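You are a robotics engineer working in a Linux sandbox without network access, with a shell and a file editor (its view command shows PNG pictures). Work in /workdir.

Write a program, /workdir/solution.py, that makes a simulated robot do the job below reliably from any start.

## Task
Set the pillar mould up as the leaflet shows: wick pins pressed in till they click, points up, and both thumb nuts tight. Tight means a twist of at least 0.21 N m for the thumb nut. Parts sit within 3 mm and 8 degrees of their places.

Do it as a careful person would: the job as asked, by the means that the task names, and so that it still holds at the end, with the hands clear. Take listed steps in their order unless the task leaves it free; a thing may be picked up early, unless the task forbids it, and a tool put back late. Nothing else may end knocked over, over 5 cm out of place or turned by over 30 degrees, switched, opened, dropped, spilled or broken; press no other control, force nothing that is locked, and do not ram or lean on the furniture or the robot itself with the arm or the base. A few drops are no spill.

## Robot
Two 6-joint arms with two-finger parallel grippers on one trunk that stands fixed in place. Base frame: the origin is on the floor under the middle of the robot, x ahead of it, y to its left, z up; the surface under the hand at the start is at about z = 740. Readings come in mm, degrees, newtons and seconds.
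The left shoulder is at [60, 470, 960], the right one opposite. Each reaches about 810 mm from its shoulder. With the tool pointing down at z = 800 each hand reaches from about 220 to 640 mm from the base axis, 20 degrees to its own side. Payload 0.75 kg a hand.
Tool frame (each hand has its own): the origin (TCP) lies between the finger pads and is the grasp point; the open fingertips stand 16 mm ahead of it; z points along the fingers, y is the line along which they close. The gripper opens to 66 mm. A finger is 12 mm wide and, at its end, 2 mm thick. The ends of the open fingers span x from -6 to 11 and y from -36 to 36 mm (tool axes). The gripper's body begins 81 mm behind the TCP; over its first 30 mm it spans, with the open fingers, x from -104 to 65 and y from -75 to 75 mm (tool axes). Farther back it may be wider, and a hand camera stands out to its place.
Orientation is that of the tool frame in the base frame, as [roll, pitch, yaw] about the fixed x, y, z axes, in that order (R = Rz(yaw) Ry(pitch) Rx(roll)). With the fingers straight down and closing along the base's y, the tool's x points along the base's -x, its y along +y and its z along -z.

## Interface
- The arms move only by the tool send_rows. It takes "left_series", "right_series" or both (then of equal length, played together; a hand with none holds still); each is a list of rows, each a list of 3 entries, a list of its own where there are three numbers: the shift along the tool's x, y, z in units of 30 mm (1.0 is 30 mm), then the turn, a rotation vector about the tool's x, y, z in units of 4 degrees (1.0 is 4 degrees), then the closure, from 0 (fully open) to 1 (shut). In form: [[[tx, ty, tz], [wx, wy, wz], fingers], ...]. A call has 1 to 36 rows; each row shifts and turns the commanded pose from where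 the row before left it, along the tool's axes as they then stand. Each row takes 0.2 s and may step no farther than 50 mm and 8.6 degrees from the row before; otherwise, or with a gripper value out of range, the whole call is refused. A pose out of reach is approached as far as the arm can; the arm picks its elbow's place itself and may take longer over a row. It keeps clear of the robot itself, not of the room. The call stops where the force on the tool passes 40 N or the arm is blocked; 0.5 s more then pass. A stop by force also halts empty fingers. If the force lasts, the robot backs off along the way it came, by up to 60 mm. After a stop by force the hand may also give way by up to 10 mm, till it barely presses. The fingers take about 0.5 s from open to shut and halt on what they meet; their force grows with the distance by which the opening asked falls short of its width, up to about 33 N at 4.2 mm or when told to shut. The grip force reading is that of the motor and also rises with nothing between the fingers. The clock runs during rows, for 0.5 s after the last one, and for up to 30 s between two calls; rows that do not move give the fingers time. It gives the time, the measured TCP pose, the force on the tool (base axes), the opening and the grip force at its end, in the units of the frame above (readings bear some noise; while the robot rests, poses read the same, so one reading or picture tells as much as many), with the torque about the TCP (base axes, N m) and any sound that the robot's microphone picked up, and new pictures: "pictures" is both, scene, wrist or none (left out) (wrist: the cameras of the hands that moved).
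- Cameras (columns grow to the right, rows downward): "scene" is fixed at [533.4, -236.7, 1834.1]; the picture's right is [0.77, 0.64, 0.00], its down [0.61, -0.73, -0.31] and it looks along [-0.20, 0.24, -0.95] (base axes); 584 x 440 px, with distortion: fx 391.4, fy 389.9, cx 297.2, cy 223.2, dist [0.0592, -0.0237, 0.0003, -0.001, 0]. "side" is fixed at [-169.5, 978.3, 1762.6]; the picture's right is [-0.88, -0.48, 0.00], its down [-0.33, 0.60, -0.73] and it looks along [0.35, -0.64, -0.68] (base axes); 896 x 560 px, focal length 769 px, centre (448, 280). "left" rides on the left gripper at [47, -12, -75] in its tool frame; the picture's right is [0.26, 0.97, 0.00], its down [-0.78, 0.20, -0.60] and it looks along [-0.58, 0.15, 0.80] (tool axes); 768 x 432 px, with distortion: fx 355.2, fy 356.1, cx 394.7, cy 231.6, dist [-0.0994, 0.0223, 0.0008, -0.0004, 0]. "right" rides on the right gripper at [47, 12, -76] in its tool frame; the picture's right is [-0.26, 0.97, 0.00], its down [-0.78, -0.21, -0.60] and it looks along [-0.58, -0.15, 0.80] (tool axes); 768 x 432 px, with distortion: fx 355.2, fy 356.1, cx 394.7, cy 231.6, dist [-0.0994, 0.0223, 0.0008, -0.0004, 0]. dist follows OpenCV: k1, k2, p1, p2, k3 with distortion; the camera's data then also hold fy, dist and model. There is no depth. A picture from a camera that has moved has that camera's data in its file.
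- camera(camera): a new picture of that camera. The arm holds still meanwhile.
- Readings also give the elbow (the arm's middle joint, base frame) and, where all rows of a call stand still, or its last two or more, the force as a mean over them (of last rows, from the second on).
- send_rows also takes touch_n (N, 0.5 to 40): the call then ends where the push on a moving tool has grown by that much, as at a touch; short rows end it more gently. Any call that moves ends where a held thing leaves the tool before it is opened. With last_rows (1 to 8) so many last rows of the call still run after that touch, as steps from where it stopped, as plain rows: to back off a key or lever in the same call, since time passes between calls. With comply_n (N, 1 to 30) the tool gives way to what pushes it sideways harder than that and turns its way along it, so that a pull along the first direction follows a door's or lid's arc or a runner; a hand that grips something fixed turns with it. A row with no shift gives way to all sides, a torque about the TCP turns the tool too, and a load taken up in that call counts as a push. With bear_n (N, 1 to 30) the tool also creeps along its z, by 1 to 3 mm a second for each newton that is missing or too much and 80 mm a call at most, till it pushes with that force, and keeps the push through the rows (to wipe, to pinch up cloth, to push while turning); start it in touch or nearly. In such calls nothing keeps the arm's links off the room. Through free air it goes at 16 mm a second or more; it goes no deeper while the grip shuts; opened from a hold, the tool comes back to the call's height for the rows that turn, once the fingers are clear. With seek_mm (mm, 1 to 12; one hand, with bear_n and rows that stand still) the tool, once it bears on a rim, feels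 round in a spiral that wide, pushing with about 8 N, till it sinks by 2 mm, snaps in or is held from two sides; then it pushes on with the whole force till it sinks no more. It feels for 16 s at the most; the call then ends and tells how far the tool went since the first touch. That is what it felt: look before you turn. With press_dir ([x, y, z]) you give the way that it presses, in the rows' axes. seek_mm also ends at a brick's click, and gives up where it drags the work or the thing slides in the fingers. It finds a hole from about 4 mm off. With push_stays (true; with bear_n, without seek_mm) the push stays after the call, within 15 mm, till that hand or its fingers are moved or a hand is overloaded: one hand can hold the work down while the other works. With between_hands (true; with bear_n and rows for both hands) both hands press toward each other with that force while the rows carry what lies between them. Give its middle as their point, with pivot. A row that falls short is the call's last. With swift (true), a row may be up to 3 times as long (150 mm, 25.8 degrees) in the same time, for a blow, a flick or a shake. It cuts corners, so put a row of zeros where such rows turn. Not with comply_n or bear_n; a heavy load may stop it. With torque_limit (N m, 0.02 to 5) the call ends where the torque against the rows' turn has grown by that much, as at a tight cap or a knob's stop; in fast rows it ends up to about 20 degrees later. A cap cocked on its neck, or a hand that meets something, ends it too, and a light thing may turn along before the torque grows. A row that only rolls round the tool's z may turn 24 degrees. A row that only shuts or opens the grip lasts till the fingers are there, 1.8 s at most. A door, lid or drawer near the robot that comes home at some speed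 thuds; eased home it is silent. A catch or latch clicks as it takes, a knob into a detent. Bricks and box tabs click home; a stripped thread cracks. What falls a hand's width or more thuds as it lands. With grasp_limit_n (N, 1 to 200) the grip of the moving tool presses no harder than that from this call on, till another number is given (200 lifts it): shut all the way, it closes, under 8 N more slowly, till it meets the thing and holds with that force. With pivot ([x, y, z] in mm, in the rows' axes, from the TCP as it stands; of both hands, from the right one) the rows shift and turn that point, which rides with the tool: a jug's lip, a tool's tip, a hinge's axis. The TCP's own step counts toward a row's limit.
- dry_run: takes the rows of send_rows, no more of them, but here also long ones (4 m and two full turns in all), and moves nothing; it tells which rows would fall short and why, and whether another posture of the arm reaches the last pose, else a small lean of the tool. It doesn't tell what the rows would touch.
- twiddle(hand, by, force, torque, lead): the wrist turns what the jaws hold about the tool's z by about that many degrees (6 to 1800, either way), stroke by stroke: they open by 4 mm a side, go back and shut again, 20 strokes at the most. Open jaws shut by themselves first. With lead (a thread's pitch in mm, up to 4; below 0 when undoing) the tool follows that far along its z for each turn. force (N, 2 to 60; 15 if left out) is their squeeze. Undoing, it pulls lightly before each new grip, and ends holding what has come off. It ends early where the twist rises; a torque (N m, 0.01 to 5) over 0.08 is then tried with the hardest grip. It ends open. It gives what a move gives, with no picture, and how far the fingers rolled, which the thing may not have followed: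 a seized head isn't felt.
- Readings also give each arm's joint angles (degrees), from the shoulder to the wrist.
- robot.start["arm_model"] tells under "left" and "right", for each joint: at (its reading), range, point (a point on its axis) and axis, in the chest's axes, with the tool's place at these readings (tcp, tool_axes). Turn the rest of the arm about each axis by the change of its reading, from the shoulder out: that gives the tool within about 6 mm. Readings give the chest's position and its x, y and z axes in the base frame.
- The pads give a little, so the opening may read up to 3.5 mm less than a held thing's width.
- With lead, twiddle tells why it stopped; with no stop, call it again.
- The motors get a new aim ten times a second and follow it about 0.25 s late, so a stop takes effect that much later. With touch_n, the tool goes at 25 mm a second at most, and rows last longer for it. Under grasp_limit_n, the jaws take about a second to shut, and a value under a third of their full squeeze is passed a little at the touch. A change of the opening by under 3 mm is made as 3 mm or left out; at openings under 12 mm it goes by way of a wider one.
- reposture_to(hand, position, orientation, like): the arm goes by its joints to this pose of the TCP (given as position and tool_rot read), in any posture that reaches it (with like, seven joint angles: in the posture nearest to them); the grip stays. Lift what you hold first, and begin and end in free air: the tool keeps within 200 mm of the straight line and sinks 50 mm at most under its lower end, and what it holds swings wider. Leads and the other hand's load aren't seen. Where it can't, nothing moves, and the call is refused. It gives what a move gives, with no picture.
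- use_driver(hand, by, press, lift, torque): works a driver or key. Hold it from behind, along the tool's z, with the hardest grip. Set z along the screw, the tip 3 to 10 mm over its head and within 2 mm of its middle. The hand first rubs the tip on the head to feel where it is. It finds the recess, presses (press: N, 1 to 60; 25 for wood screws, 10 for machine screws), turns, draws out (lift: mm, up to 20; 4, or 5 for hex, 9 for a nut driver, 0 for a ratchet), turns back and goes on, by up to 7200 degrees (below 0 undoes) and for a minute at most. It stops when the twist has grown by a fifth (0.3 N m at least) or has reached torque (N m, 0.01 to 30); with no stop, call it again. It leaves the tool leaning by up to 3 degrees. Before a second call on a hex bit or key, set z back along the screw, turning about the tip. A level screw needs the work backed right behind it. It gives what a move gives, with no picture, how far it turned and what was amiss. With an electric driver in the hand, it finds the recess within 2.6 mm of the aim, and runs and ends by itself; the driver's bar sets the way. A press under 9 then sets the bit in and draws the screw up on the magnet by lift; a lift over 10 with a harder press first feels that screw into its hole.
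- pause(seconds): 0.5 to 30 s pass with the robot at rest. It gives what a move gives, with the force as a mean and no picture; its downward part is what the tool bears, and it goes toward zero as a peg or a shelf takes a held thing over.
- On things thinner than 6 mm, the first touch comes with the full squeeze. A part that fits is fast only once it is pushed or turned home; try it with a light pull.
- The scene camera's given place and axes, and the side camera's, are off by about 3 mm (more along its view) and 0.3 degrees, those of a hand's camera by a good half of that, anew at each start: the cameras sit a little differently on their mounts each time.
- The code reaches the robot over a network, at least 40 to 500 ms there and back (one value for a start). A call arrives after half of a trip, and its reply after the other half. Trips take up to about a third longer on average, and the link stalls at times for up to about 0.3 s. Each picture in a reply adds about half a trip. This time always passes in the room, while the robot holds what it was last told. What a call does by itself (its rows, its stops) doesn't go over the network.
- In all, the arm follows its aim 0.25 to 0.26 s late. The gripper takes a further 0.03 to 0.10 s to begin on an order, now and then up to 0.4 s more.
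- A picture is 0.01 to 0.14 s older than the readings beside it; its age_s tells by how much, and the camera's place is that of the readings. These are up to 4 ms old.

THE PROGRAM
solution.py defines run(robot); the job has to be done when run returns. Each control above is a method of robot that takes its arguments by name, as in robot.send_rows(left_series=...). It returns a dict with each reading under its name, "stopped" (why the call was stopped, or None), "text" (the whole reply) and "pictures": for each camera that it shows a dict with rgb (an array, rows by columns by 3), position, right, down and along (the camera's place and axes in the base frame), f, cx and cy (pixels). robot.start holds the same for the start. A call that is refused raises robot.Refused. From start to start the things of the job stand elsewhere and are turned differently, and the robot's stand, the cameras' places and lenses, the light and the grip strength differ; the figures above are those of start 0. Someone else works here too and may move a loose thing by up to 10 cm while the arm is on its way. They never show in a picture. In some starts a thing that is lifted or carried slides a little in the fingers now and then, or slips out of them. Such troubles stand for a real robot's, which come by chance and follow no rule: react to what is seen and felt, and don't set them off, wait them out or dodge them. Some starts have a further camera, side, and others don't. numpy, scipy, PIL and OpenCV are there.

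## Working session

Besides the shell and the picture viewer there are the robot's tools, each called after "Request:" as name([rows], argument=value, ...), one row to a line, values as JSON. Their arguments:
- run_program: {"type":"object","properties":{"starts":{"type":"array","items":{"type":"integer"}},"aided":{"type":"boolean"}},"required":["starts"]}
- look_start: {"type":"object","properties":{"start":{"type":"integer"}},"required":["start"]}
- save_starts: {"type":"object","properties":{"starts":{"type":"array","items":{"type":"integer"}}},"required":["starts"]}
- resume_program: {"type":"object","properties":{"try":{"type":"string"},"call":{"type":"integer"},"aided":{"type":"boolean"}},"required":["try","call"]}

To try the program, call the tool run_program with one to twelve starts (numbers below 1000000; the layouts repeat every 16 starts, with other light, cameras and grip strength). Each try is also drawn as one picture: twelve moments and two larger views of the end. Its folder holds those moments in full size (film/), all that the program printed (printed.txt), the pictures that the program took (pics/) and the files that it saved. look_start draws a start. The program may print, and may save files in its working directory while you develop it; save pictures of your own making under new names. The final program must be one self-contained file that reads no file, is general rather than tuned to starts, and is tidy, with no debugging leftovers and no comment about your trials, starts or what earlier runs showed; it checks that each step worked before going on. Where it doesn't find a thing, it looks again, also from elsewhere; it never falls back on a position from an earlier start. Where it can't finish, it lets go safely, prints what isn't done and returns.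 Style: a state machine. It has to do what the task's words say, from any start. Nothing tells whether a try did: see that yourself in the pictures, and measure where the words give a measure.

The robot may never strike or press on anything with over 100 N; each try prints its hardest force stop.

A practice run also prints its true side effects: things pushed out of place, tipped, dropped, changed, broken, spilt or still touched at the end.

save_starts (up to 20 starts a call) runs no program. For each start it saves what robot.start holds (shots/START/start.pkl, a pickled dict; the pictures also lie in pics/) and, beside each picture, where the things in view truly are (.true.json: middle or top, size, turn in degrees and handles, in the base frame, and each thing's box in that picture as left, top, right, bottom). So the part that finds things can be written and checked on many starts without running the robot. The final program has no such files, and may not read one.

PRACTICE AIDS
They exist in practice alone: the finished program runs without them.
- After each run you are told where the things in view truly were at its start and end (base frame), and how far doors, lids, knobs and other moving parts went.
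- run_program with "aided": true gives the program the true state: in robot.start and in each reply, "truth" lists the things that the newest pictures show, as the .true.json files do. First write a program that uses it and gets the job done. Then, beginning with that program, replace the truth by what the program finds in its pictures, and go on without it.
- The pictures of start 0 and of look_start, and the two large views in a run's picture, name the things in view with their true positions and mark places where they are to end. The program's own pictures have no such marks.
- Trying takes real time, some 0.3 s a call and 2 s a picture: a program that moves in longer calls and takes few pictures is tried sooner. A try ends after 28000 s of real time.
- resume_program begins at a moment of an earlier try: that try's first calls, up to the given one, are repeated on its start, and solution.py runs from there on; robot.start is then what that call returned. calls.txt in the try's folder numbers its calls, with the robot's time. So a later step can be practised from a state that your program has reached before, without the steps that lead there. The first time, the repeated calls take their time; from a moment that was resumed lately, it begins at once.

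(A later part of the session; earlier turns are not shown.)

```bash
cd /workdir && cat src/60_skills.py
```

```text
# ---------------------------------------------------------------- picking, placing, pulling and tightening

TILTS = (0, 5, 10, 15, 20, 25, 30, 35, 40, 45)
LOOK_HEIGHT, NEAREST, FARTHEST = 45.0, 200.0, 850.0
TIGHT, TIGHT_ENOUGH = 0.40, 0.29


def rest_pose(arm, swing=0.0):
    return pose(arm.shoulder + 175 * heading(swing * arm.mirror) + (0, 0, 100), pointing(swing * arm.mirror))


def pinch(height, yaw, tilt):
    """The tool's pose when the middle of its pads is at this height on the z axis."""
    axes = pointing(yaw, tilt)
    return pose(np.array([0, 0, height]) - axes @ (2, 0, 8), axes)


def jaw_gap(width):
    return min(width + 22, FULL_OPENING)


class Move:
    """How an arm takes a thing, with the tool's poses in the thing's frame before the grip and after it."""

    def __init__(self, arm, thing, take, held):
        self.arm, self.thing, self.take, self.held = arm, thing, take, held


class Hands:
    """What the two arms can do with the things in the room."""

    def __init__(self, robot):
        self.robot, self.room, self.views = robot, Room(), []
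        self.arms = self.left, self.right = Arm(robot, "left"), Arm(robot, "right")

    def park(self, arm, swing=0.0):
        if norm(arm.tool[:3, 3] - rest_pose(arm, swing)[:3, 3]) > 60:
            self.room.travel(arm, rest_pose(arm, swing))

    def travel(self, arm, goal):
        self.park(self.left if arm is self.right else self.right)
        self.room.travel(arm, goal)

    def nearest_arms(self, point):
        return sorted(self.arms, key=lambda arm: norm(point[:2] - arm.shoulder[:2]))

    def best_spin(self, arm, thing, place, grasp, opening, lift, margin=2.0):
        """The best turn of a grasp round the thing at place that keeps the tool clear and in reach up to lift, or None."""
        options, jaws, part = [], fingers(opening), thing.model
        for yaw in np.arange(0, 360, part.period):
            tool = place @ pose(rotation=rot_z(yaw)) @ grasp
            if arm.reaches(tool, margin) and arm.reaches(raised(tool, lift), 0.75 * margin):
                space = min(self.room.clearance(arm, raised(tool, up), jaws, [thing])
                            for up in (max(24 - part.grip, 0), lift / 2, lift))
                if space > margin - 1:
                    options.append((60 / np.clip(space, 1, 20) + (arm.solve(tool)[5] / 70) ** 2, yaw))
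        return pose(rotation=rot_z(min(options)[1])) if options else None

    def takes(self, arm, thing, tilts, place=None):
        """Ways to take a thing from a place, the most upright first. A tube turns by skew as the jaws shut."""
        part, place = thing.model, levelled(thing.place) if place is None else place
        skews, yaw = {90: (0, 10, -10, 20, -20), 60: (0, 8, -8)}.get(part.period, (0,)), 30 * (part.period == 60)
        for tilt in tilts:
            for skew in skews if tilt > 40 else (0,):
                take, held = (pinch(part.grip - 8, yaw + extra, tilt) for extra in (skew, 0))
                spin = self.best_spin(arm, thing, place, take, jaw_gap(part.width), LOOK_HEIGHT)
                if spin is not None:
                    yield Move(arm, thing, spin @ take, spin @ held)
                    break

    def can_land(self, move, goal, lift):
        return self.best_spin(move.arm, move.thing, goal, move.held, move.thing.model.width + 10, lift) is not None

    def landing(self, arm, goal, lift):
        """How to turn the load, as it now sits between the fingers, to bring it down to goal from lift above it."""
        return self.best_spin(arm, arm.load, goal, inv(arm.hold), arm.load.model.width + 8, lift, 0.2)

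    def sight(self, arm, thing, view=None):
        if not self.room.sight(view or arm.look(), arm, thing):
            raise Trouble("the %s is not where it was" % thing.model.name)

    def viewpoints(self, arm, target):
        """Poses of the tool from which its camera looks at a point, each from another side."""
        for swing, tilts in ((0, (15, 30, 45)), (-40, (-10, 5, 20, 35)), (-85, (15, 0, 30)), (40, (20, 5, 35)), (85, (-10, 5, 20))):
            for share, tilt, distance in itertools.product((1, 0.8, 0.6, 0.4, 0.2), tilts, (300, 360, 430)):
                axes = pointing(bearing(target - arm.shoulder) + swing * share, tilt)
                goal = pose(target - axes @ (unit((-0.4, -0.11 * arm.mirror, 0.9)) * distance + arm.mount[:3, 3]), axes)
                if (goal[2, 3] > TABLE + 125 and arm.reaches(goal, 3)
                        and self.room.clearance(arm, goal, fingers(FULL_OPENING), [arm.load], arm.cargo) > 45):
                    yield goal
                    break

    def inspect(self, thing, arm, **how):
        """Goes to see a thing whole, from elsewhere if need be. Tells whether it was found."""
        for goal in itertools.islice(self.viewpoints(arm, thing.position + (0, 0, 30)), 2):
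            self.travel(arm, goal)
            self.views.append(arm.look())
            if self.room.sight(self.views[-1], arm, thing, share=thing.model.plainness, **how):
                return True
        return False

    def overview(self, swing=0.0):
        """A picture of the fixed camera, with the arms out of its way."""
        for arm in self.arms:
            self.park(arm, swing)
        self.views.append(View(self.robot.camera(camera="scene")["pictures"]["scene"], self.left.bulk() + self.right.bulk()))
        return self.views[-1]

    def search(self, thing):
        """Goes to the places where the recent views show something like the thing, till it is found."""
        alike = [other for other in self.room.inventory if PATCHES.get(other.model) == PATCHES.get(thing.model) and not other.carrier]
        tried = []
        while not thing.known:
            places = [place for place in Chart(self.views, self.room.things).candidates(thing.model, 0.2)
                      if place[0, 3] > NEAREST and all(norm(place[:2, 3] - spot) > 25 for spot in tried)
                      and any(norm((place[:3, 3] - arm.shoulder)[:2]) < FARTHEST for arm in self.arms)]
            if not places or len(tried) > 6:
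                raise Trouble("the %s was not found" % thing.model.name)
            tried.append(places[0][:2, 3])
            arm = self.nearest_arms(tried[-1])[0]
            for goal in itertools.islice(self.viewpoints(arm, apply(places[0], (0, 0, 40))), 1):
                self.travel(arm, goal)
                self.views.append(arm.look())
                self.room.identify(self.views[-1], arm, alike, places[0])

    def back_off(self, arm):
        """Lifts a hand clear of the work. It keeps hold of its load, and lets go of anything else."""
        if arm.tool[2, 3] < TABLE + 230:
            arm.press(arm.tool, 0)
            if not arm.load:
                arm.grip(max(arm.opening + 12 * (arm.closure == 1), 20))
            rises = [rise for rise in range(10, 70, 10) if arm.reaches(raised(arm.tool, rise), 1)]
            arm.glide(raised(arm.tool, max(rises, default=0)), 6)

    def check_hold(self, arm, view, backdrop=True):
        """Finds how the load sits between the fingers. A pin's swing shows only against a plain backdrop."""
        prior, pads = inv(arm.mount) @ arm.hold, inv(arm.hold) @ pose((2, 0, 10), rot((90, 0, 0)))
        if arm.load.model is PIN:
            fit = fit_held_pin(view, prior, pads, pin_end(view, prior, inv(view.place) @ self.room.base.place) if backdrop else None)
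        else:
            for turns in (range(-12, 13, 3), range(-60, 61, 4)):
                fit = fit_between_pads(view, prior, pads, arm.load.model.marks, self.room.covers(view, arm, arm.load), 2, turns)
                if fit.good(0.7, 15):
                    break
        if fit.good(0.5, 15):
            arm.hold = arm.mount @ fit.pose
        return fit

    def pick(self, move):
        arm, thing, part = move.arm, move.thing, move.thing.model
        arm.grip(FULL_OPENING)
        self.travel(arm, raised(levelled(thing.place) @ move.take, LOOK_HEIGHT))
        view = arm.look()
        if part is PIN:
            self.sight(arm, thing.carrier, view)
        self.sight(arm, thing, view)
        arm.closure = 1 - jaw_gap(part.width) / FULL_OPENING
        above = raised(levelled(thing.place) @ move.take, 28)
        arm.glide(above, 8)
        arm.settle(above, across=1.5, along=3)
        self.sight(arm, thing)
        arm.glide(raised(thing.place @ move.take, 3), 6)
        arm.settle(thing.place @ move.take, across=0.8, along=1.0)
        arm.grip(0)
        if not arm.holds(part.width):
            raise Trouble("the fingers missed the %s" % part.name)
        arm.load = thing
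        arm.hold = from_twist(twist_of(inv(arm.tool) @ thing.place @ move.take) * (1, 0, 1, 0, 1, 0)) @ inv(move.held)
        arm.glide(pose(thing.place[:3, 2] * part.lift) @ arm.tool, 5)

    def let_go(self, arm, rise):
        width = arm.load.model.width
        arm.press(arm.tool, 0)
        arm.grip(width + 10)
        arm.glide(raised(arm.tool, rise), 8)

    def set_down(self, arm, spot):
        thing, spin = arm.load, self.landing(arm, spot, 35)
        if spin is None:
            raise Trouble("the %s cannot be set down there" % thing.model.name)
        spot = spot @ spin
        self.travel(arm, raised(spot, 35) @ inv(arm.hold))
        self.check_hold(arm, arm.look())
        goal = spot @ inv(arm.hold)
        arm.glide(raised(goal, 8), 6)
        arm.settle(raised(goal, 8), across=2, along=2)
        arm.glide(raised(goal, 2 if thing.model is WASHER else 0), 2, False)
        arm.press(goal, 1)
        if thing.model is not PIN:
            thing.put(at_height(levelled(arm.tool @ arm.hold), TABLE))
        self.let_go(arm, 35)
        self.sight(arm, thing)

    def hover(self, arm, base, seat):
        """Holds the load over its seat, and finds both. Gives the seat, turned to suit the arm, or None if none does."""
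        part, spin, goal = arm.load.model, None, None
        for _ in range(5):
            lift, last = part.hover(-np.degrees(np.arcsin(arm.hold[0, 2]))), goal
            if spin is None or not arm.reaches(raised(base.place @ seat @ spin, lift) @ inv(arm.hold)):
                spin = self.landing(arm, base.place @ seat, lift)
            if spin is None:
                return None
            goal = raised(base.place @ seat @ spin, lift) @ inv(arm.hold)
            if last is not None and norm(((goal - arm.tool) @ arm.hold)[:3, 3] * (1, 1, 0.5)) < (3 if part is PIN else 6):
                break
            self.travel(arm, goal)
            arm.settle(goal, arm.hold[:3, 3], 2, 3)
            view = arm.look()
            self.sight(arm, base, view)
            self.check_hold(arm, view)
        return seat @ spin

    def draw_near(self, arm, base, seat):
        """Lowers the load from a high hover, and looks again. Tells whether it has kept its place between the fingers."""
        hold = arm.hold
        arm.glide(raised(base.place @ seat, arm.load.model.entry + 16) @ inv(hold), 6)
        view = arm.look()
        self.check_hold(arm, view, backdrop=False)
        self.room.refine(view, arm, base, BASE.marks, (0.7, 0.7, 0.3, 0.05, 0.05, 0.2))
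        if norm(arm.hold[:3, 3] - hold[:3, 3]) < 1.5:
            arm.hold = hold
        return arm.hold is hold

    def probe(self, arm, door):
        """Lowers the load's foot gently through door. Tells how far it got below it."""
        part, foot, goal, level = arm.load.model, arm.hold[:3, 3], door @ inv(arm.hold), door[2, 3]
        arm.clicked = False
        arm.glide(arm.swung(goal, foot, level + 9), 3)
        for floor, across, heights in ((6, part.leeway / 3, [4.5]), (3, part.leeway / 2, [0.5, -3])):
            arm.line_up(goal, foot, level + floor, across, across / 2 if part is BAR else 0.8)
            depth = level - arm.swing(foot, *(level + height for height in heights))
        return depth if depth > 3 else level - arm.swing(foot, level - 5, level - 7)

    def sink(self, arm, door):
        """Lowers the load from door to its seat, and looks whether it is there."""
        part = arm.load.model
        home = at_height(arm.tool, (door @ inv(arm.hold))[2, 3] - part.entry)
        arm.glide(raised(home, 2 if part is WASHER else 0), 3, False)
        self.check_hold(arm, arm.look())
        miss = (inv(door) @ arm.tool @ arm.hold)[:3, 3]
        return norm(miss[:2]) < 6 and miss[2] + part.entry < (13 if part is WASHER else 6.5)

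    def click(self, arm, door):
        """Presses a pin home. It is pressed hard only once it is in its bore, where it cannot swing away."""
        goal = door @ inv(arm.hold)
        for force, depth in ((1, 0.8), (2, 2), (3, 2.8), (4, 3.5), (6, 3.5), (8, 3.5), (10, 3.5), (12, 3.5)):
            if not arm.clicked and depth < goal[2, 3] - arm.tool[2, 3] < 21:
                arm.press(goal, force)
        return arm.clicked

    def fit(self, arm, base, site):
        """Sets the load on its site on the base, and tells whether it went on.

        The camera judges distance worst, so the height at which a miss comes to rest corrects the aim along its ray.
        """
        part, rests = arm.load.model, []
        for offset in ((0, 0), (0, 0), (0, 0), (1, 0), (-1, 0), (0, 0), (0, 1), (0, -1)):
            seat = self.hover(arm, base, site)
            if seat is None:
                return False
            ray = (arm.tool @ arm.mount - raised(base.place @ seat, part.entry))[:3, 3]
            if part.hover(0) > 100 and not self.draw_near(arm, base, seat) and part is PIN:
                continue
            rise = np.clip(max(rests[-3:], default=0), -1, 1.5) * (part is not BAR)
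            door = pose(rot_z(yaw_of(arm.tool)) @ (*offset, 0) * part.leeway + ray / ray[2] * rise) @ raised(base.place @ seat, part.entry)
            depth = self.probe(arm, door)
            if self.click(arm, door) if part is PIN else depth > 2.8 and self.sink(arm, door):
                arm.load.put(seat, base)
                self.let_go(arm, max(POST_TOP - seat[2, 3] - part.grip + 25, 30))
                return True
            rests.append(rise - depth)
            arm.glide(at_height(arm.tool @ arm.hold, door[2, 3] + 20) @ inv(arm.hold), 5)
        return False

    def pull(self, base, post, direction, length):
        """Slides the base by one of its posts, with a pad behind the post where that can be done."""
        def path(height, yaw, tilt):
            return [stand_pose(pulled(stand_of(base), post, direction, part)[0]) @ pose((post, 0, 0)) @ pinch(height, yaw, tilt)
                    for part in np.linspace(0, length + 3, int(length / 7) + 2)]

        nuts = [nut for nut in self.room.of(NUT) if nut.carrier is base and abs(nut.seat[0, 3] - post) < 10]
        handles = [(nuts[0].seat[2, 3] + 9, NUT.width)] if nuts else [(78, 17.8), (129, 8)]
        options, force = [], unit(heading(direction) * (1, 0.4, 0))
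        for arm, (height, width), tilt, yaw in itertools.product(self.arms, handles, (0, 15, 30, 45), range(0, 360, 15)):
            tools, rise = path(height, yaw, tilt), POST_TOP + 25 - height
            checks = [raised(tools[0], rise), raised(tools[-1], rise), tools[0], tools[len(tools) // 2], tools[-1]]
            if all(arm.reaches(tool, 2) for tool in checks) and np.ptp([arm.solve(tool)[5] for tool in checks]) < 150:
                jaws, riders = fingers(width + 18), [thing for thing in self.room.things if base in (thing, thing.carrier)]
                space = min(self.room.clearance(arm, tools[0], jaws, [base] + nuts),
                            *(self.room.clearance(arm, tool, jaws, riders) - 10 for tool in checks))
                if space > 2:
                    cost = tilt / 20 + height / 50 + (arm.solve(checks[3])[5] / 110) ** 2 + 10 / min(space, 10)
                    options.append((cost + 5 * (force @ heading(yaw)) ** 2, arm, width, rise, (height, yaw, tilt)))
        if not options:
            return False
        _, arm, width, rise, grasp = min(options, key=lambda option: option[0])
        arm.grip(FULL_OPENING)
        self.travel(arm, raised(path(*grasp)[0], rise))
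        self.sight(arm, base)
        tools, tool_base = path(*grasp), inv(path(*grasp)[0]) @ base.place
        arm.grip(width + 18)
        arm.settle(raised(tools[0], rise), across=2.5, along=5)
        arm.glide(raised(tools[0], 2), 8)
        arm.settle(tools[0], across=1.2, along=2)
        arm.grip(0)
        for first in range(1, len(tools), 6):
            if not arm.holds(width) or norm(arm.tool[:3, 3] - tools[first - 1][:3, 3]) > 16:
                break
            arm.follow([arm.solve(tool) for tool in tools[first:first + 6]], False)
            base.place = at_height(levelled(arm.tool @ tool_base), TABLE)
        arm.press(arm.tool, 0)
        arm.grip(width + 18)
        arm.glide(raised(arm.tool, rise), 8)
        arm.grip(FULL_OPENING)
        if not self.inspect(base, arm, radius=16, turns=range(-24, 25, 2), pivot=pose((post, 0, 0))):
            raise Trouble("the base is not where it was pulled to")
        return True

    def free_roll(self, arm, nut):
        """The longest run of tool poses round a nut that is in reach and clear, in the clockwise order."""
        tools = [levelled(nut.place) @ pose((0, 0, NUT.grip), pointing(yaw)) for yaw in range(0, 360, 10)]
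        tools.sort(key=lambda tool: arm.mirror * arm.solve(tool)[5])
        riders = [thing for thing in self.room.things if nut.carrier in (thing, thing.carrier)]
        runs = itertools.groupby(tools, lambda tool: arm.reaches(raised(tool, 30), 1.5) and abs(arm.solve(tool)[5]) < 158
                                 and self.room.clearance(arm, tool, [], riders) > 20)
        return max([list(run) for clear, run in runs if clear], key=len, default=[])

    def wring(self, arm, room):
        """Turns on in small steps, by room at most, till the twist is ample or the pads slip. Tells the greatest twist."""
        twists, most = [0, 0], 0
        for _ in range(int(min(room, 50) / 1.5)):
            arm.roll(1.5, 1)
            twists.append(arm.twist)
            most = max(most, np.mean(twists[-3:]))
            if most >= TIGHT or most >= max(TIGHT_ENOUGH, np.mean(twists[-3:]) + 0.05):
                break
        return most

    def tighten(self, arm, nut):
        """Screws a nut down, stroke by stroke, till the wrist bears the twist that is wanted."""
        tools = self.free_roll(arm, nut)
        stroke, axes = 10.0 * (len(tools) - 1), tools[0][:3, :3]
        arm.grip(FULL_OPENING)
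        self.travel(arm, raised(tools[0], 30))
        view = arm.look()
        self.sight(arm, nut.carrier, view)
        self.sight(arm, nut, view)
        goal = pose(nut.position + (0, 0, NUT.grip + 1), axes)
        arm.settle(raised(goal, 28), across=2.5, along=4)
        arm.grip(NUT.width + 14)
        arm.glide(raised(goal, 3), 6)
        arm.settle(goal)
        first = arm.joints[5]
        for _ in range(int(3600 / stroke)):
            arm.grip(0)
            if not arm.holds(NUT.width):
                raise Trouble("the fingers missed the thumb nut")
            arm.press(arm.tool, 1)
            free = arm.roll(stroke - 20, 10, torque_limit=0.15) and arm.twist < 0.15
            twist = 0 if free else self.wring(arm, stroke - arm.mirror * (arm.joints[5] - first))
            if free:
                arm.press(arm.tool, 0)
            arm.grip(NUT.width + 14)
            if twist >= TIGHT_ENOUGH:
                arm.glide(raised(arm.tool, 35), 8)
                nut.put(at_height(nut.seat, NUT_HOME), nut.carrier)
                return
            arm.roll(arm.mirror * (first - arm.joints[5]), 23)
        raise Trouble("the thumb nut did not get tight")

    def calibrate(self, arm, base):
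        """Looks at the base from several sides, to learn how far the arm's readings are off."""
        mounts, sightings, rough = [], [], base.place
        for goal in list(self.viewpoints(arm, base.position + (0, 0, 30))):
            self.travel(arm, goal)
            view = arm.look()
            mounts += [fit.pose for fit in [fit_mount(view, arm.mount)] if fit.good()]
            if mounts:
                arm.mount = inv(pose(np.median(mounts, axis=0)[:3, 3], mounts[0][:3, :3]))
            covers, prior, fits = self.room.covers(view, arm, base), inv(arm.tool @ arm.mount) @ base.place, []
            for turn in (0,) if sightings else (0, 180):
                start = sweep(view, prior, BASE.marks[:3], covers, *((15, (0,)) if sightings else (60, turn + np.arange(-8, 9, 4))))
                fits.append(fit_outline(view, start, BASE.marks, covers, start, (30, 30, 10, 3, 3, 5), (20, 12, 7, 4, 2.5)))
            fit = max(fits, key=lambda fit: fit.only((0, 2)).share)
            if fit.good(0.75, 100) and fit.only((0, 2)).good(0.7):
                sightings.append((arm.joints, fit))
                self.views += [view] * (len(sightings) > 2)
                if abs(wrap(yaw_of(view.place @ fit.pose) - yaw_of(rough))) > 90:
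                    rough = rough @ pose(rotation=rot_z(180))
                arm.offsets, base.place = solve_offsets(arm, sightings, rough)
        return len(sightings) >= 3
```

```bash
cd /workdir && cat src/20_vision.py src/25_held.py src/45_survey.py src/50_calibrate.py; cat dev/x_log.py dev/s.sh
```

```text
# ---------------------------------------------------------------- pictures and outline fitting

class View:
    """A picture with its lens, its camera's place and, as sets of corners, the parts of the robot that may be in it."""

    def __init__(self, picture, robot_parts=()):
        self.robot_parts = list(robot_parts)
        self.rgb = np.asarray(picture["rgb"], np.float32)
        self.size = np.array(self.rgb.shape[1::-1])
        self.focal = np.array([picture["f"], picture.get("fy", picture["f"])], float)
        self.middle = np.array([picture["cx"], picture["cy"]], float) - 0.5
        self.dist = np.array(picture.get("dist", np.zeros(5)), float)
        left, _, right = np.linalg.svd(np.array([picture["right"], picture["down"], picture["along"]], float).T)
        self.place = pose(picture["position"], left @ right)
        self.blurred = {}

    def project(self, points):
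        x, y = np.moveaxis(points[..., :2] / np.maximum(points[..., 2:], 1e-3), -1, 0)
        k1, k2, p1, p2, k3 = self.dist
        r2 = np.minimum(x * x + y * y, 2.5)
        gain = 1 + r2 * (k1 + r2 * (k2 + r2 * k3))
        x, y = np.clip(x, -5, 5), np.clip(y, -5, 5)
        return np.stack([x * gain + 2 * p1 * x * y + p2 * (r2 + 2 * x * x),
                         y * gain + p1 * (r2 + 2 * y * y) + 2 * p2 * x * y], -1) * self.focal + self.middle

    def rays(self, pixels):
        matrix = np.array([[self.focal[0], 0, self.middle[0]], [0, self.focal[1], self.middle[1]], [0, 0, 1]])
        flat = cv2.undistortPointsIter(np.asarray(pixels, float).reshape(-1, 1, 2), matrix, self.dist, None, None,
                                       (cv2.TERM_CRITERIA_COUNT, 20, 0)).reshape(-1, 2)
        return np.c_[flat, np.ones(len(flat))]

    def shows(self, pixels, border=3):
        return np.all((pixels > border) & (pixels < self.size - 1 - border), -1)

    def colours(self, pixels, blur=0.0):
        if blur not in self.blurred:
            self.blurred[blur] = cv2.GaussianBlur(self.rgb, (0, 0), blur) if blur else self.rgb
        count = pixels.size // 2
        grid = np.resize(pixels.astype(np.float32), (count // 256 + 1, 256, 2))
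        values = cv2.remap(self.blurred[blur], grid, None, cv2.INTER_LINEAR, borderMode=cv2.BORDER_REPLICATE)
        return values.reshape(-1, 3)[:count].reshape(pixels.shape[:-1] + (3,))


class Outline:
    """The visible outline of some shapes: points in the thing's frame, their pixels and outward normals.

    covers lists (cam_frame, shape) for every solid that may stand in front, with no pose for the thing's own.
    """

    def __init__(self, view, cam_thing, shapes, covers, spacing=4.0, margin=1.2):
        eye = inv(cam_thing)[:3, 3]
        parts = []
        for number, shape in enumerate(shapes):
            edges, share = shape.outline(eye, spacing / view.focal[0])
            first, second = shape.corners[edges[:, 0]], shape.corners[edges[:, 1]]
            near, far = np.linalg.norm(first - eye, axis=1), np.linalg.norm(second - eye, axis=1)
            share = share * near / (share * near + (1 - share) * far)
            tint = np.zeros(3) if shape.tint is None else shape.tint
            part = np.c_[first + (second - first) * share[:, None], unit(second - first),
                         np.tile(np.r_[shape.centre, tint, number], (len(share), 1)), edges, share]
            parts.append(part[(part[:, 2] > shape.heights[0]) & (part[:, 2] < shape.heights[1])])
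        table = np.vstack(parts)
        seen = apply(cam_thing, table[:, :3])
        keep = (seen[:, 2] > 15) & view.shows(view.project(seen))
        for cam_cover, cover in covers:
            own = [k for k, shape in enumerate(shapes) if cam_cover is None and cover.distance(shape.centre) < 0.01]
            ask = np.flatnonzero(keep & ~np.isin(table[:, 12], own))
            cover_cam = inv(cam_thing if cam_cover is None else cam_cover)
            keep[ask] = ~cover.hides(cover_cam[:3, 3], apply(cover_cam, seen[ask]), margin)
        self.table = table = table[keep]
        self.points, self.tints, self.owner = table[:, :3], table[:, 9:12].astype(np.float32), table[:, 12].astype(int)
        self.pixels = view.project(apply(cam_thing, self.points))
        along = unit(view.project(apply(cam_thing, self.points + 0.05 * table[:, 3:6])) - self.pixels)
        inward = view.project(apply(cam_thing, self.points + 0.01 * (table[:, 6:9] - self.points))) - self.pixels
        normals = np.c_[along[:, 1], -along[:, 0]]
        self.normals = normals * -np.sign((normals * inward).sum(1, keepdims=True))

    def contrast(self, change):
        """How well colour changes (inside minus outside, one row for each point) suit the shapes."""
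        plain = ~self.tints.any(1)[:, None]
        return np.where(plain, np.sqrt((change * change).sum(-1) / 3), np.einsum("nkc,nc->nk", change, self.tints))

    def edges(self, view, reach):
        """Offset along each normal to the best edge, and that edge's strength (0 where there is none)."""
        step, gap = (0.5, 4) if reach <= 6 else (1.0, 3)
        offsets = np.arange(-reach - gap * step / 2, reach + gap * step / 2 + 0.01, step)
        along = self.normals[:, ::-1] * (1, -1)
        grid = self.pixels[:, None] + offsets[None, :, None] * self.normals[:, None]
        profile = sum(view.colours(grid + k * along[:, None], 0.6) for k in (-1.2, 0, 1.2)) / 3
        strength = self.contrast(profile[:, :-gap] - profile[:, gap:])
        offsets = (offsets[:-gap] + offsets[gap:])[1:-1] / 2
        before, here, after = strength[:, :-2], strength[:, 1:-1], strength[:, 2:]
        peaks = np.where((here > before) & (here >= after) & (here > 0), here, 0)
        best = (np.sqrt(peaks) * np.exp(-0.5 * (offsets / reach) ** 2)).argmax(1)
        rows = np.arange(len(best))
        before, here, after = before[rows, best], here[rows, best], after[rows, best]
        shift = np.clip(0.5 * (after - before) / np.maximum(2 * here - before - after, 1e-6), -0.5, 0.5)
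        return offsets[best] + step * shift, peaks[rows, best]


class Fit:
    """A fitted pose, with the share and number of outline points that lie on an edge of the picture."""

    def __init__(self, cam_thing, hits=(), owner=(), spread=None):
        self.pose = cam_thing
        self.hits, self.owner = np.asarray(hits, bool), np.asarray(owner, int)
        self.count = int(self.hits.sum())
        self.share = self.count / max(len(self.hits), 1)
        self.spread = np.eye(6) * 1e4 if spread is None else spread

    def good(self, share=0.6, count=25):
        return self.share >= share and self.count >= count

    def only(self, numbers):
        mine = np.isin(self.owner, numbers)
        return Fit(self.pose, self.hits[mine], self.owner[mine], self.spread)


def sweep(view, cam_thing, shapes, covers, radius, turns=(0,), pixels=3.0, frame=np.eye(4)):
    """Best pose on a grid of shifts in the x-y plane of a frame on the thing, and of turns about its z."""
    best, plane = (-np.inf, cam_thing), (cam_thing @ frame)[:3, :3]
    for turn in turns:
        start = cam_thing @ frame @ pose(rotation=rot_z(turn)) @ inv(frame)
        outline = Outline(view, start, shapes, covers, 4.0)
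        if len(outline.points) > 160:
            outline = Outline(view, start, shapes, covers, len(outline.points) / 35)
        if len(outline.points) < 8:
            continue
        seen = apply(start, outline.points)
        step = pixels * np.median(seen[:, 2]) / view.focal[0]
        line = np.arange(-np.ceil(radius / step), np.ceil(radius / step) + 1) * step
        shifts = box(line, line, [0])
        shifts = shifts[np.linalg.norm(shifts, axis=1) <= radius + step / 2]
        grid = view.project((seen[:, None] + (shifts @ plane.T)[None]).astype(np.float32))
        across = 0.9 * pixels * outline.normals[:, None]
        blur = round(0.45 * pixels, 1)
        strength = outline.contrast(view.colours(grid - across, blur) - view.colours(grid + across, blur))
        score = (strength / (np.abs(strength) + 20) * view.shows(grid, 0)).sum(0) / (len(seen) + 8)
        score *= 1 - 0.15 * (np.linalg.norm(shifts, axis=1) / radius) ** 2
        if score.max() > best[0]:
            best = (score.max(), pose(plane @ shifts[score.argmax()]) @ start)
    return best[1]


def fit_outline(view, start, shapes, covers, prior, slack, reaches=(12, 7, 4, 2.5), frame=np.eye(4), faint=5.0):
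    """Fits the shapes' outline to the picture's edges, from start.

    slack tells how far the pose may differ from prior, along and about the axes of a frame on the thing.
    """
    carry = np.kron(np.eye(2), frame[:3, :3].T)
    carry[:3, 3:] = frame[:3, :3].T @ np.radians(np.cross(np.eye(3), frame[:3, 3])).T
    carry /= np.asarray(slack, float)[:, None]
    cam_thing, stiffness = start, carry.T @ carry
    for reach in reaches:
        outline = Outline(view, cam_thing, shapes, covers, 3.0 if reach < 5 else 5.0)
        if len(outline.points) < 6:
            return Fit(cam_thing)
        offsets, strength = outline.edges(view, reach)
        goal = (outline.pixels * outline.normals).sum(1) + offsets
        trust = np.clip(strength / (3 * faint), 0, 1) ** 2 * (strength > faint)
        for scale in (reach / 2, reach / 3, reach / 4, reach / 5):
            seen = apply(cam_thing, outline.points)
            here = (view.project(seen) * outline.normals).sum(1)
            slopes = np.stack([(view.project(seen + 0.01 * axis) * outline.normals).sum(1) - here
                               for axis in cam_thing[:3, :3].T], 1) / 0.01
            slopes = np.c_[slopes, np.radians(np.cross(outline.points, slopes))]
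            miss = goal - here
            weight = trust / (1 + (miss / (1.5 * scale)) ** 2) ** 2 / (2 * scale) ** 2
            normal = slopes.T @ (slopes * weight[:, None]) + stiffness
            change = np.linalg.solve(normal, slopes.T @ (weight * miss) + stiffness @ twist_of(inv(cam_thing) @ prior))
            cam_thing = cam_thing @ from_twist(change)
    hits = (np.abs(miss - slopes @ change) < 1.2) & (strength > faint)
    return Fit(cam_thing, hits, outline.owner, np.linalg.inv(normal))


# ---------------------------------------------------------------- a part between the fingers

def fit_between_pads(view, prior, pads, marks, covers, swing, turns=range(-12, 13, 3)):
    """The best fit of a held part, which can only slide and swing in the x-y plane of pads."""
    starts = [prior] + [sweep(view, prior, marks, covers, *grid, pads) for grid in ((3, (0,), 2.0), (14, (0,), 3.0), (14, turns, 3.0))]
    fits = [fit_outline(view, start, marks, covers, start, (1.5, 1.5, 0.3, 0.2, 0.2, swing), (6, 4, 2.5, 2.5), pads)
            for start in starts]
    return max(fits, key=lambda fit: fit.share - 0.03 * fits.index(fit))


def pin_end(view, cam_pin, cam_base):
    """Follows a held pin from the fingers on, as a stripe that differs from both its sides. Gives the ray to its end."""
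    neck, foot = view.project(apply(cam_pin, [(0, 0, 28), (0, 0, 0)]))
    along, base_cam = unit(foot - neck), inv(cam_base)
    line = neck + np.arange(0, norm(foot - neck) + 50, 0.5)[:, None] * along
    on_seat = np.any([seat.hides(base_cam[:3, 3], apply(base_cam, 500 * view.rays(line)), 1.5) for seat in SEATS.values()], 0)
    across = (np.arange(-6, 7)[:, None] + (-10, 10, -2.5, 0, 2.5))[..., None] * along[::-1] * (1, -1)
    beside, on = np.split(view.colours(line[:, None, None] + across, 0.6), [2], 2)
    contrast = np.abs(on - np.clip(on, beside.min(2, keepdims=True), beside.max(2, keepdims=True))).sum(3).mean(2).max(1)
    level = np.clip(np.median(contrast[:30]) / 3, 15, 30)
    last = np.cumsum((np.minimum(contrast, 2.2 * level) - level) * ~on_seat).argmax()
    return view.rays(line[last])[0] if 6 < last < len(line) - 6 else None


def fit_held_pin(view, prior, pads, ray):
    """A pin's upper end tells how far it has slid, and the ray to its lower end how far it has swung."""
    fit = fit_between_pads(view, prior, pads, PIN_ENDS[1:], [], 0.1)
    cam_pin, top = fit.pose, pose((0, 0, 100))
    if ray is None:
        return fit
    for marks, swing, reaches in ((PIN_ENDS[1:], 0.1, (6, 4, 2.5)), (PIN_ENDS, 0.4, (2.5, 2.5))):
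        for _ in range(3):
            eye, beyond = apply(inv(cam_pin), [(0, 0, 0), ray])
            spot = eye + (beyond - eye) * eye[2] / (eye[2] - beyond[2])
            miss = (spot @ pads[:3, 0] - 2) * pads[:3, 0]
            cam_pin = cam_pin @ top @ pose(rotation=rot(np.degrees(np.cross(miss, Z_AXIS)) / 100)) @ inv(top)
        fit = fit_outline(view, cam_pin, marks, [], cam_pin, (1, 1, 0.3, 0.3, 0.3, swing), reaches, pads)
        cam_pin = fit.pose
    return fit


# ---------------------------------------------------------------- finding things anywhere on the table

MAP_CORNER, MAP_CELL, MAP_SIZE = np.array([140.0, -680.0]), 4.0, (210, 340)
MAP_POINTS = np.moveaxis(np.indices(MAP_SIZE + (1,))[..., 0], 0, -1) * MAP_CELL + (*MAP_CORNER, TABLE)
COLOUR_TESTS = {RED: ((1, -1, 0), 0.35, 0.6), BLUE: ((-1, 0, 1), 0.6, 1.0), WOOD: ((1, 0, -1), 0.12, 0.28),
                YELLOW: ((0, 1, -1), 0.5, 0.75), DARK: ((-0.33, -0.33, -0.33), 0.15, 0.7)}
PATCHES = {BASE: [(DARK, (0, 0, 17), (145, 45))] + [(RED, (x, 0, 28), (18, 18)) for x in SEAT_X.values()],
           BOARD: [(WOOD, (0, -30, 12), (110, 45)), (BLUE, (0, 45, 34), (138, 11))],
           BLOCK: [(WOOD, (0, 0, z), (80, 25)) for z in (0, 34)],
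           **{tube: [(DARK, (0, 0, z), (20, 20)) for z in (10, 85, 85)] for tube in TUBES.values()}}


def blot(size, point_sets):
    """A picture that is 1 except within and just round the hulls of some sets of pixels."""
    mask = np.ones(size, np.uint8)
    for points in point_sets:
        cv2.fillConvexPoly(mask, cv2.convexHull(points.round().astype(np.int32)), 0)
    return cv2.erode(mask, np.ones((7, 7)))


class Chart:
    """Where some views show which colour, with the known things left out."""

    def __init__(self, views, known):
        self.views, self.shades, self.masks = [], [], []
        solids = [apply(thing.place, solid.corners) for thing in known for solid in thing.model.solids]
        self.free = blot(MAP_SIZE, [((corners[:, :2] - MAP_CORNER) / MAP_CELL)[:, ::-1] for corners in solids])
        for view in views:
            pixels = self.pixels(view, 0)[45:140, 30:310]
            if view.shows(pixels).sum() > 500:
                table = np.percentile(view.colours(pixels[view.shows(pixels)]), 65, axis=0)
                self.views.append(view)
                self.shades.append(np.log((cv2.GaussianBlur(view.rgb, (0, 0), 0.8) + 5) / (table + 5)).astype(np.float32))
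                outlines = [view.project(apply(inv(view.place), corners)) for corners in solids + view.robot_parts]
                self.masks.append(np.where(blot(view.rgb.shape[:2], outlines), 1, np.nan))

    @staticmethod
    def pixels(view, height):
        return view.project(apply(inv(view.place), MAP_POINTS + (0, 0, height))).astype(np.float32)

    def layer(self, colour, height):
        """For each cell, how surely all views that see it show the colour at that height."""
        weights, low, high = COLOUR_TESTS[colour]
        layers = [cv2.remap(np.clip((shade @ weights - low) / (high - low), 0, 1) * mask, self.pixels(view, height), None,
                            cv2.INTER_LINEAR, borderValue=np.nan) for view, shade, mask in zip(self.views, self.shades, self.masks)]
        return np.nan_to_num(np.fmin.reduce(layers)).astype(np.float32)

    def candidates(self, model, least):
        """Places where the model's coloured patches stand out from what is round them, the plainest first."""
        patches = PATCHES[model]
        layers = [self.layer(colour, middle[2]) for colour, middle, _ in patches]
        line = np.arange(-int(model.radius / MAP_CELL) - 4, int(model.radius / MAP_CELL) + 5) * MAP_CELL
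        yaws, scores = np.arange(0, model.period if np.ptp(patches[0][2]) else 1, 3), []
        for yaw in yaws:
            points, score = (box(line, line, [0]) @ rot_z(yaw)).reshape(len(line), len(line), 3), 0
            for layer, (_, middle, half) in zip(layers, patches):
                outside = (np.abs(points - middle)[..., :2] - half).max(-1)
                inner, outer = outside <= 0, np.abs(outside - 10) <= 5
                score += cv2.filter2D(layer, -1, inner / inner.sum() - outer / outer.sum()) / len(patches)
            scores.append(score)
        best = np.max(scores, 0) * self.free
        peaks = np.argwhere((best > least) & (best == cv2.dilate(best, np.ones((15, 15)))))
        return [pose(MAP_POINTS[i, j], rot_z(yaws[np.argmax([score[i, j] for score in scores])]))
                for i, j in sorted(peaks, key=lambda peak: -best[tuple(peak)])]


def leaflet_candidates(view):
    """Places that suit the leaflet, which stands beyond the work with its page towards the robot."""
    guess = inv(view.place) @ pose((750, 0, TABLE), rot_z(-90))
    start = sweep(view, guess, LEAFLET.marks, [], 300, range(-36, 37, 3))
    fit = fit_outline(view, start, LEAFLET.marks, [], start, (10, 10, 5, 2, 0.5, 3))
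    return [at_height(levelled(view.place @ fit.pose), TABLE)] * fit.good(0.5, 60)


def table_bounds(view, things):
    """The part of the table that can be used: from where things stand out to the first line across the picture."""
    def spare(first, last, outward, most):
        steps = np.arange(2, max(most, 12), 2.0)
        points = np.linspace((*first, TABLE), (*last, TABLE), 60) + steps[:, None, None] * outward
        pixels = view.project(apply(inv(view.place), points))
        colours = view.colours(pixels, 0.8)
        change = np.abs(colours[4:] - colours[:-4]).sum(2) + 99 * ~view.shows(pixels[4:])
        return steps[2 + np.argmax(np.r_[np.median(change, axis=1) > 10, True])]

    corners = np.vstack([apply(thing.place, thing.model.solids[0].corners)[:, :2] for thing in things])
    (near, right), (far, left) = corners.min(0), corners.max(0)
    return np.array([(near - spare((near, right), (near, left), -X_AXIS, 65), right - spare((near, right), (far, right), -Y_AXIS, 550 + right)),
                     (far, left + spare((near, left), (far, left), Y_AXIS, 550 - left))])


# ---------------------------------------------------------------- calibration

OFFSET_SPREAD = np.array([1.0, 0.5, 0.5, 3.0, 2.0, 4.0])


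def fit_mount(view, mount):
    """The camera's pose in the tool, corrected so that the open fingers stand where the picture shows them."""
    cam_tool, parts = inv(mount), fingers(FULL_OPENING)
    start = sweep(view, cam_tool, parts[:2], [(cam_tool, part) for part in parts[2:]], 7)
    return fit_outline(view, start, parts[:2], [(start, part) for part in parts[2:]], cam_tool,
                       (3, 3, 3, 0.01, 0.01, 0.01), (20, 12, 7, 4, 2.5))


def solve_offsets(arm, sightings, rough):
    """Joint offsets that make all sightings (joints, fit) of a thing agree, and that thing's place."""
    floor = np.diag([0.4, 0.4, 0.4, 0.1, 0.1, 0.1]) ** 2
    weights = [np.linalg.cholesky(np.linalg.inv(fit.spread + floor)).T for _, fit in sightings]

    def place(values):
        return rough @ pose(values[6:9], rot_z(values[9]))

    def misses(values):
        seen = [arm.forward(joints + values[:6]) @ arm.mount @ fit.pose for joints, fit in sightings]
        return np.concatenate([weight @ twist_of(inv(one) @ place(values)) for weight, one in zip(weights, seen)]
                              + [values / np.r_[OFFSET_SPREAD, 5, 5, 1.5, 1.5]])

    values = least_squares(misses, np.r_[arm.offsets, np.zeros(4)], loss="soft_l1", f_scale=2).x
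    return values[:6], place(values)
import pickle,sys,time
np.set_printoptions(suppress=True,linewidth=200,precision=2)
_LOG=open('log.txt','w'); _N=[0]; _STATE={'truth':None}
def note(*a): print(_N[0],*a,file=_LOG,flush=True)
def _chain():
    f=sys._getframe(2); n=[]
    while f and f.f_code.co_name!='run': n.append(f.f_code.co_name); f=f.f_back
    return '<'.join([x for x in n if x not in('send','send_rows','follow','wrapped')][:3])
class Spy:
    def __init__(s,robot): s.r=robot; s.start=robot.start; s.Refused=robot.Refused; s.n=0
    def __getattr__(s,name):
        def call(**kw):
            r=getattr(s.r,name)(**kw); _N[0]+=1
            if r.get('truth'): _STATE['truth']=r['truth']
            if name=='camera' and kw['camera']=='scene': pickle.dump(r['pictures']['scene'],open('scene.pkl' if _N[0]<9 else 'scene_%04d.pkl'%_N[0],'wb'))
            if name=='camera': note('camera',kw['camera'],_chain()); return r
            side=kw.get('hand') or ('left' if 'left_series' in kw else 'right')
            extra=[l for l in r['text'].split('\n') if l and not l.startswith(('t:','left_','right_','chest','picture','truth','stops so')) and 'joints allow' not in l]
            note(_chain(),side[0],'t%.0f'%r['t'],np.array(r[side+'_position']),'F',np.array(r[side+'_wrist_force']).round(),'T',r[side+'_wrist_torque'][2],'w',r[side+'_gripper_width'],int(r[side+'_finger_force']),' | '.join(extra)[:300])
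            return r
        return call
_fit=fit_outline
def _draw(view,f,shapes,covers):
    if not hasattr(view,'im'): view.im=cv2.resize(view.rgb[:,:,::-1].astype(np.uint8),None,fx=2,fy=2,interpolation=cv2.INTER_CUBIC); view.n=_N[0]
    for p in (Outline(view,f.pose,shapes,covers,4).pixels+0.5)*2-0.5: cv2.circle(view.im,(int(round(p[0])),int(round(p[1]))),1,(0,255,0) if f.share>0.6 else (255,0,255),-1)
    cv2.imwrite('fit_%04d.jpg'%view.n,view.im[::-1,::-1],[cv2.IMWRITE_JPEG_QUALITY,85])
def fit_outline(view,start,shapes,covers,prior,*a,**k):
    f=_fit(view,start,shapes,covers,prior,*a,**k); who=sys._getframe(1).f_code.co_name; f.shapes,f.covers=shapes,covers
    if who not in('sight','calibrate','refine','sight_pin') or view.size[0]!=768: return f
    th=sys._getframe(1).f_locals.get('thing')
    note('   fit',th.model.name if th else who,'%.2f'%f.share,f.count,'d',twist_of(inv(prior)@f.pose).round(1)); _draw(view,f,shapes,covers)
    return f
_ch=Hands.check_hold
def _check_hold(s,arm,view,*a,**k):
    h=arm.hold; pickle.dump(dict(rgb=cv2.imencode('.png',view.rgb.astype(np.uint8))[1],focal=view.focal,middle=view.middle,dist=view.dist,mount=arm.mount,hold=h,opening=arm.opening,name=arm.load.model.name,tool=arm.tool),open('hold_%04d.pkl'%_N[0],'wb'))
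    f=_ch(s,arm,view,*a,**k); _draw(view,Fit(inv(arm.mount)@arm.hold,f.hits),PIN_ENDS if arm.load.model is PIN else f.shapes,f.covers); g=(0,0,arm.load.model.grip-8)
    note('   hold',arm.load.model.name,'%.2f'%f.share,f.count,'slid',(apply(arm.hold,g)-apply(h,g)).round(1),rotvec(arm.hold[:3,:3]@h[:3,:3].T).round(1)); return f
Hands.check_hold=_check_hold
def tru(name,near=None):
    T=[t for t in _STATE['truth'] or [] if name in t['name']]
    if near is not None: T=sorted(T,key=lambda t:norm(np.array(t['centre'][:2])-near[:2]))[:1]
    return [(t['centre'],t['yaw'],t['tilt']) for t in T]
def _traced(cls,name,show):
    f=getattr(cls,name)
    def wrapped(s,*a,**k):
        r=f(s,*a,**k); note('##',name,*show(s,r,*a)); return r
    setattr(cls,name,wrapped)
def _tilt(g): return round(float(np.degrees(np.arccos(-g[2,2]))))
_traced(Job,'choose',lambda s,r:(r.name,s.next_pull and np.array(s.next_pull)) if r.name=='PULL' else (r.name,s.move.arm.side,s.move.thing.model.name,'tilt',_tilt(s.move.take),s.site.seat[0,3] if s.site else s.spot[:2,3]) if r.name=='PICK' else (r.name,))
def _miss(arm,door): return rot_z(-yaw_of(arm.tool))@((arm.tool@arm.hold)[:3,3]-door[:3,3])
_traced(Hands,'probe',lambda s,r,arm,door:(arm.load.model.name,'tilt',_tilt(arm.tool),_miss(arm,door)))
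_traced(Hands,'sink',lambda s,r,arm,door:(r,_miss(arm,door)))
_traced(Hands,'click',lambda s,r,arm,door:(r,_miss(arm,door)))
_traced(Hands,'fit',lambda s,r,*a:(r,))
_traced(Hands,'set_down',lambda s,r,*a:())
_traced(Hands,'pull',lambda s,r,base,*a:(r,base.position,'%.1f'%yaw_of(base.place),tru('base')))
_traced(Job,'search',lambda s,r:(s.room.bounds.round().tolist(),[(t.model.name[:5],*np.r_[t.position[:2],yaw_of(t.place)].round().astype(int).tolist()) for t in s.room.things if not t.carrier]))
_traced(Hands,'calibrate',lambda s,r,arm,base:(arm.side,r,arm.offsets))
_traced(Hands,'tighten',lambda s,r,arm,nut:(arm.side,))
_traced(Hands,'wring',lambda s,r,arm,room:('%.2f'%r,))
_FOL=[]; _fol=Arm.follow
def follow(s,path,learn=True):
    a=(s.joints.copy(),s.aim.copy(),s.sag.copy(),s.play.copy()); _fol(s,path,learn); _FOL.append((_N[0],s.side,sys._getframe(1).f_code.co_name,learn,*a,np.array(path[-4:]),s.aim.copy(),s.joints.copy()))
Arm.follow=follow
_print=print
def print(*a,**k):
    _print(*a,**k)
    if not k: note('## !!',*a)
def run(robot):
    try: Job(Spy(robot)).run()
    finally: pickle.dump(_FOL,open('follow.pkl','wb'))
#!/bin/bash
# s.sh RUN : one-paragraph summary of each run folder matching RUN
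for d in $(ls -d /workdir/runs/$1*); do echo -n "$(basename $d): "; grep "##" $d/log.txt | python3 -c "
import sys,re
o=[]
for l in sys.stdin:
    n,_,k,*r=l.split(); r=' '.join(r)
    if k=='probe':
        m=r.replace('wick ','').replace('bridge ','').replace('thumb ','')[:3]+(lambda t:t if int(t)>4 else '')(re.search(r'tilt (\d+)',r)[1])
        if o and o[-1][-1]=='.': o[-1]+='.'
        else: o.append(n+':'+m+'.')
    elif k=='fit': o[-1]=o[-1][:-1].replace('.','-')+('' if 'True' in r else ' NOFIT@'+n)
    elif k=='pull': o.append(n+':P')
    elif k=='tighten': o.append(n+':T'+r.split()[-1]*(len(r.split())>1))
    elif k=='wring': o.append(r)
    elif k=='set_down': o.append(n+':down')
    elif k=='!!': o.append('['+n+' '+r[:60].replace(' is not where it was','?')+']')
print(*o)"; done
```

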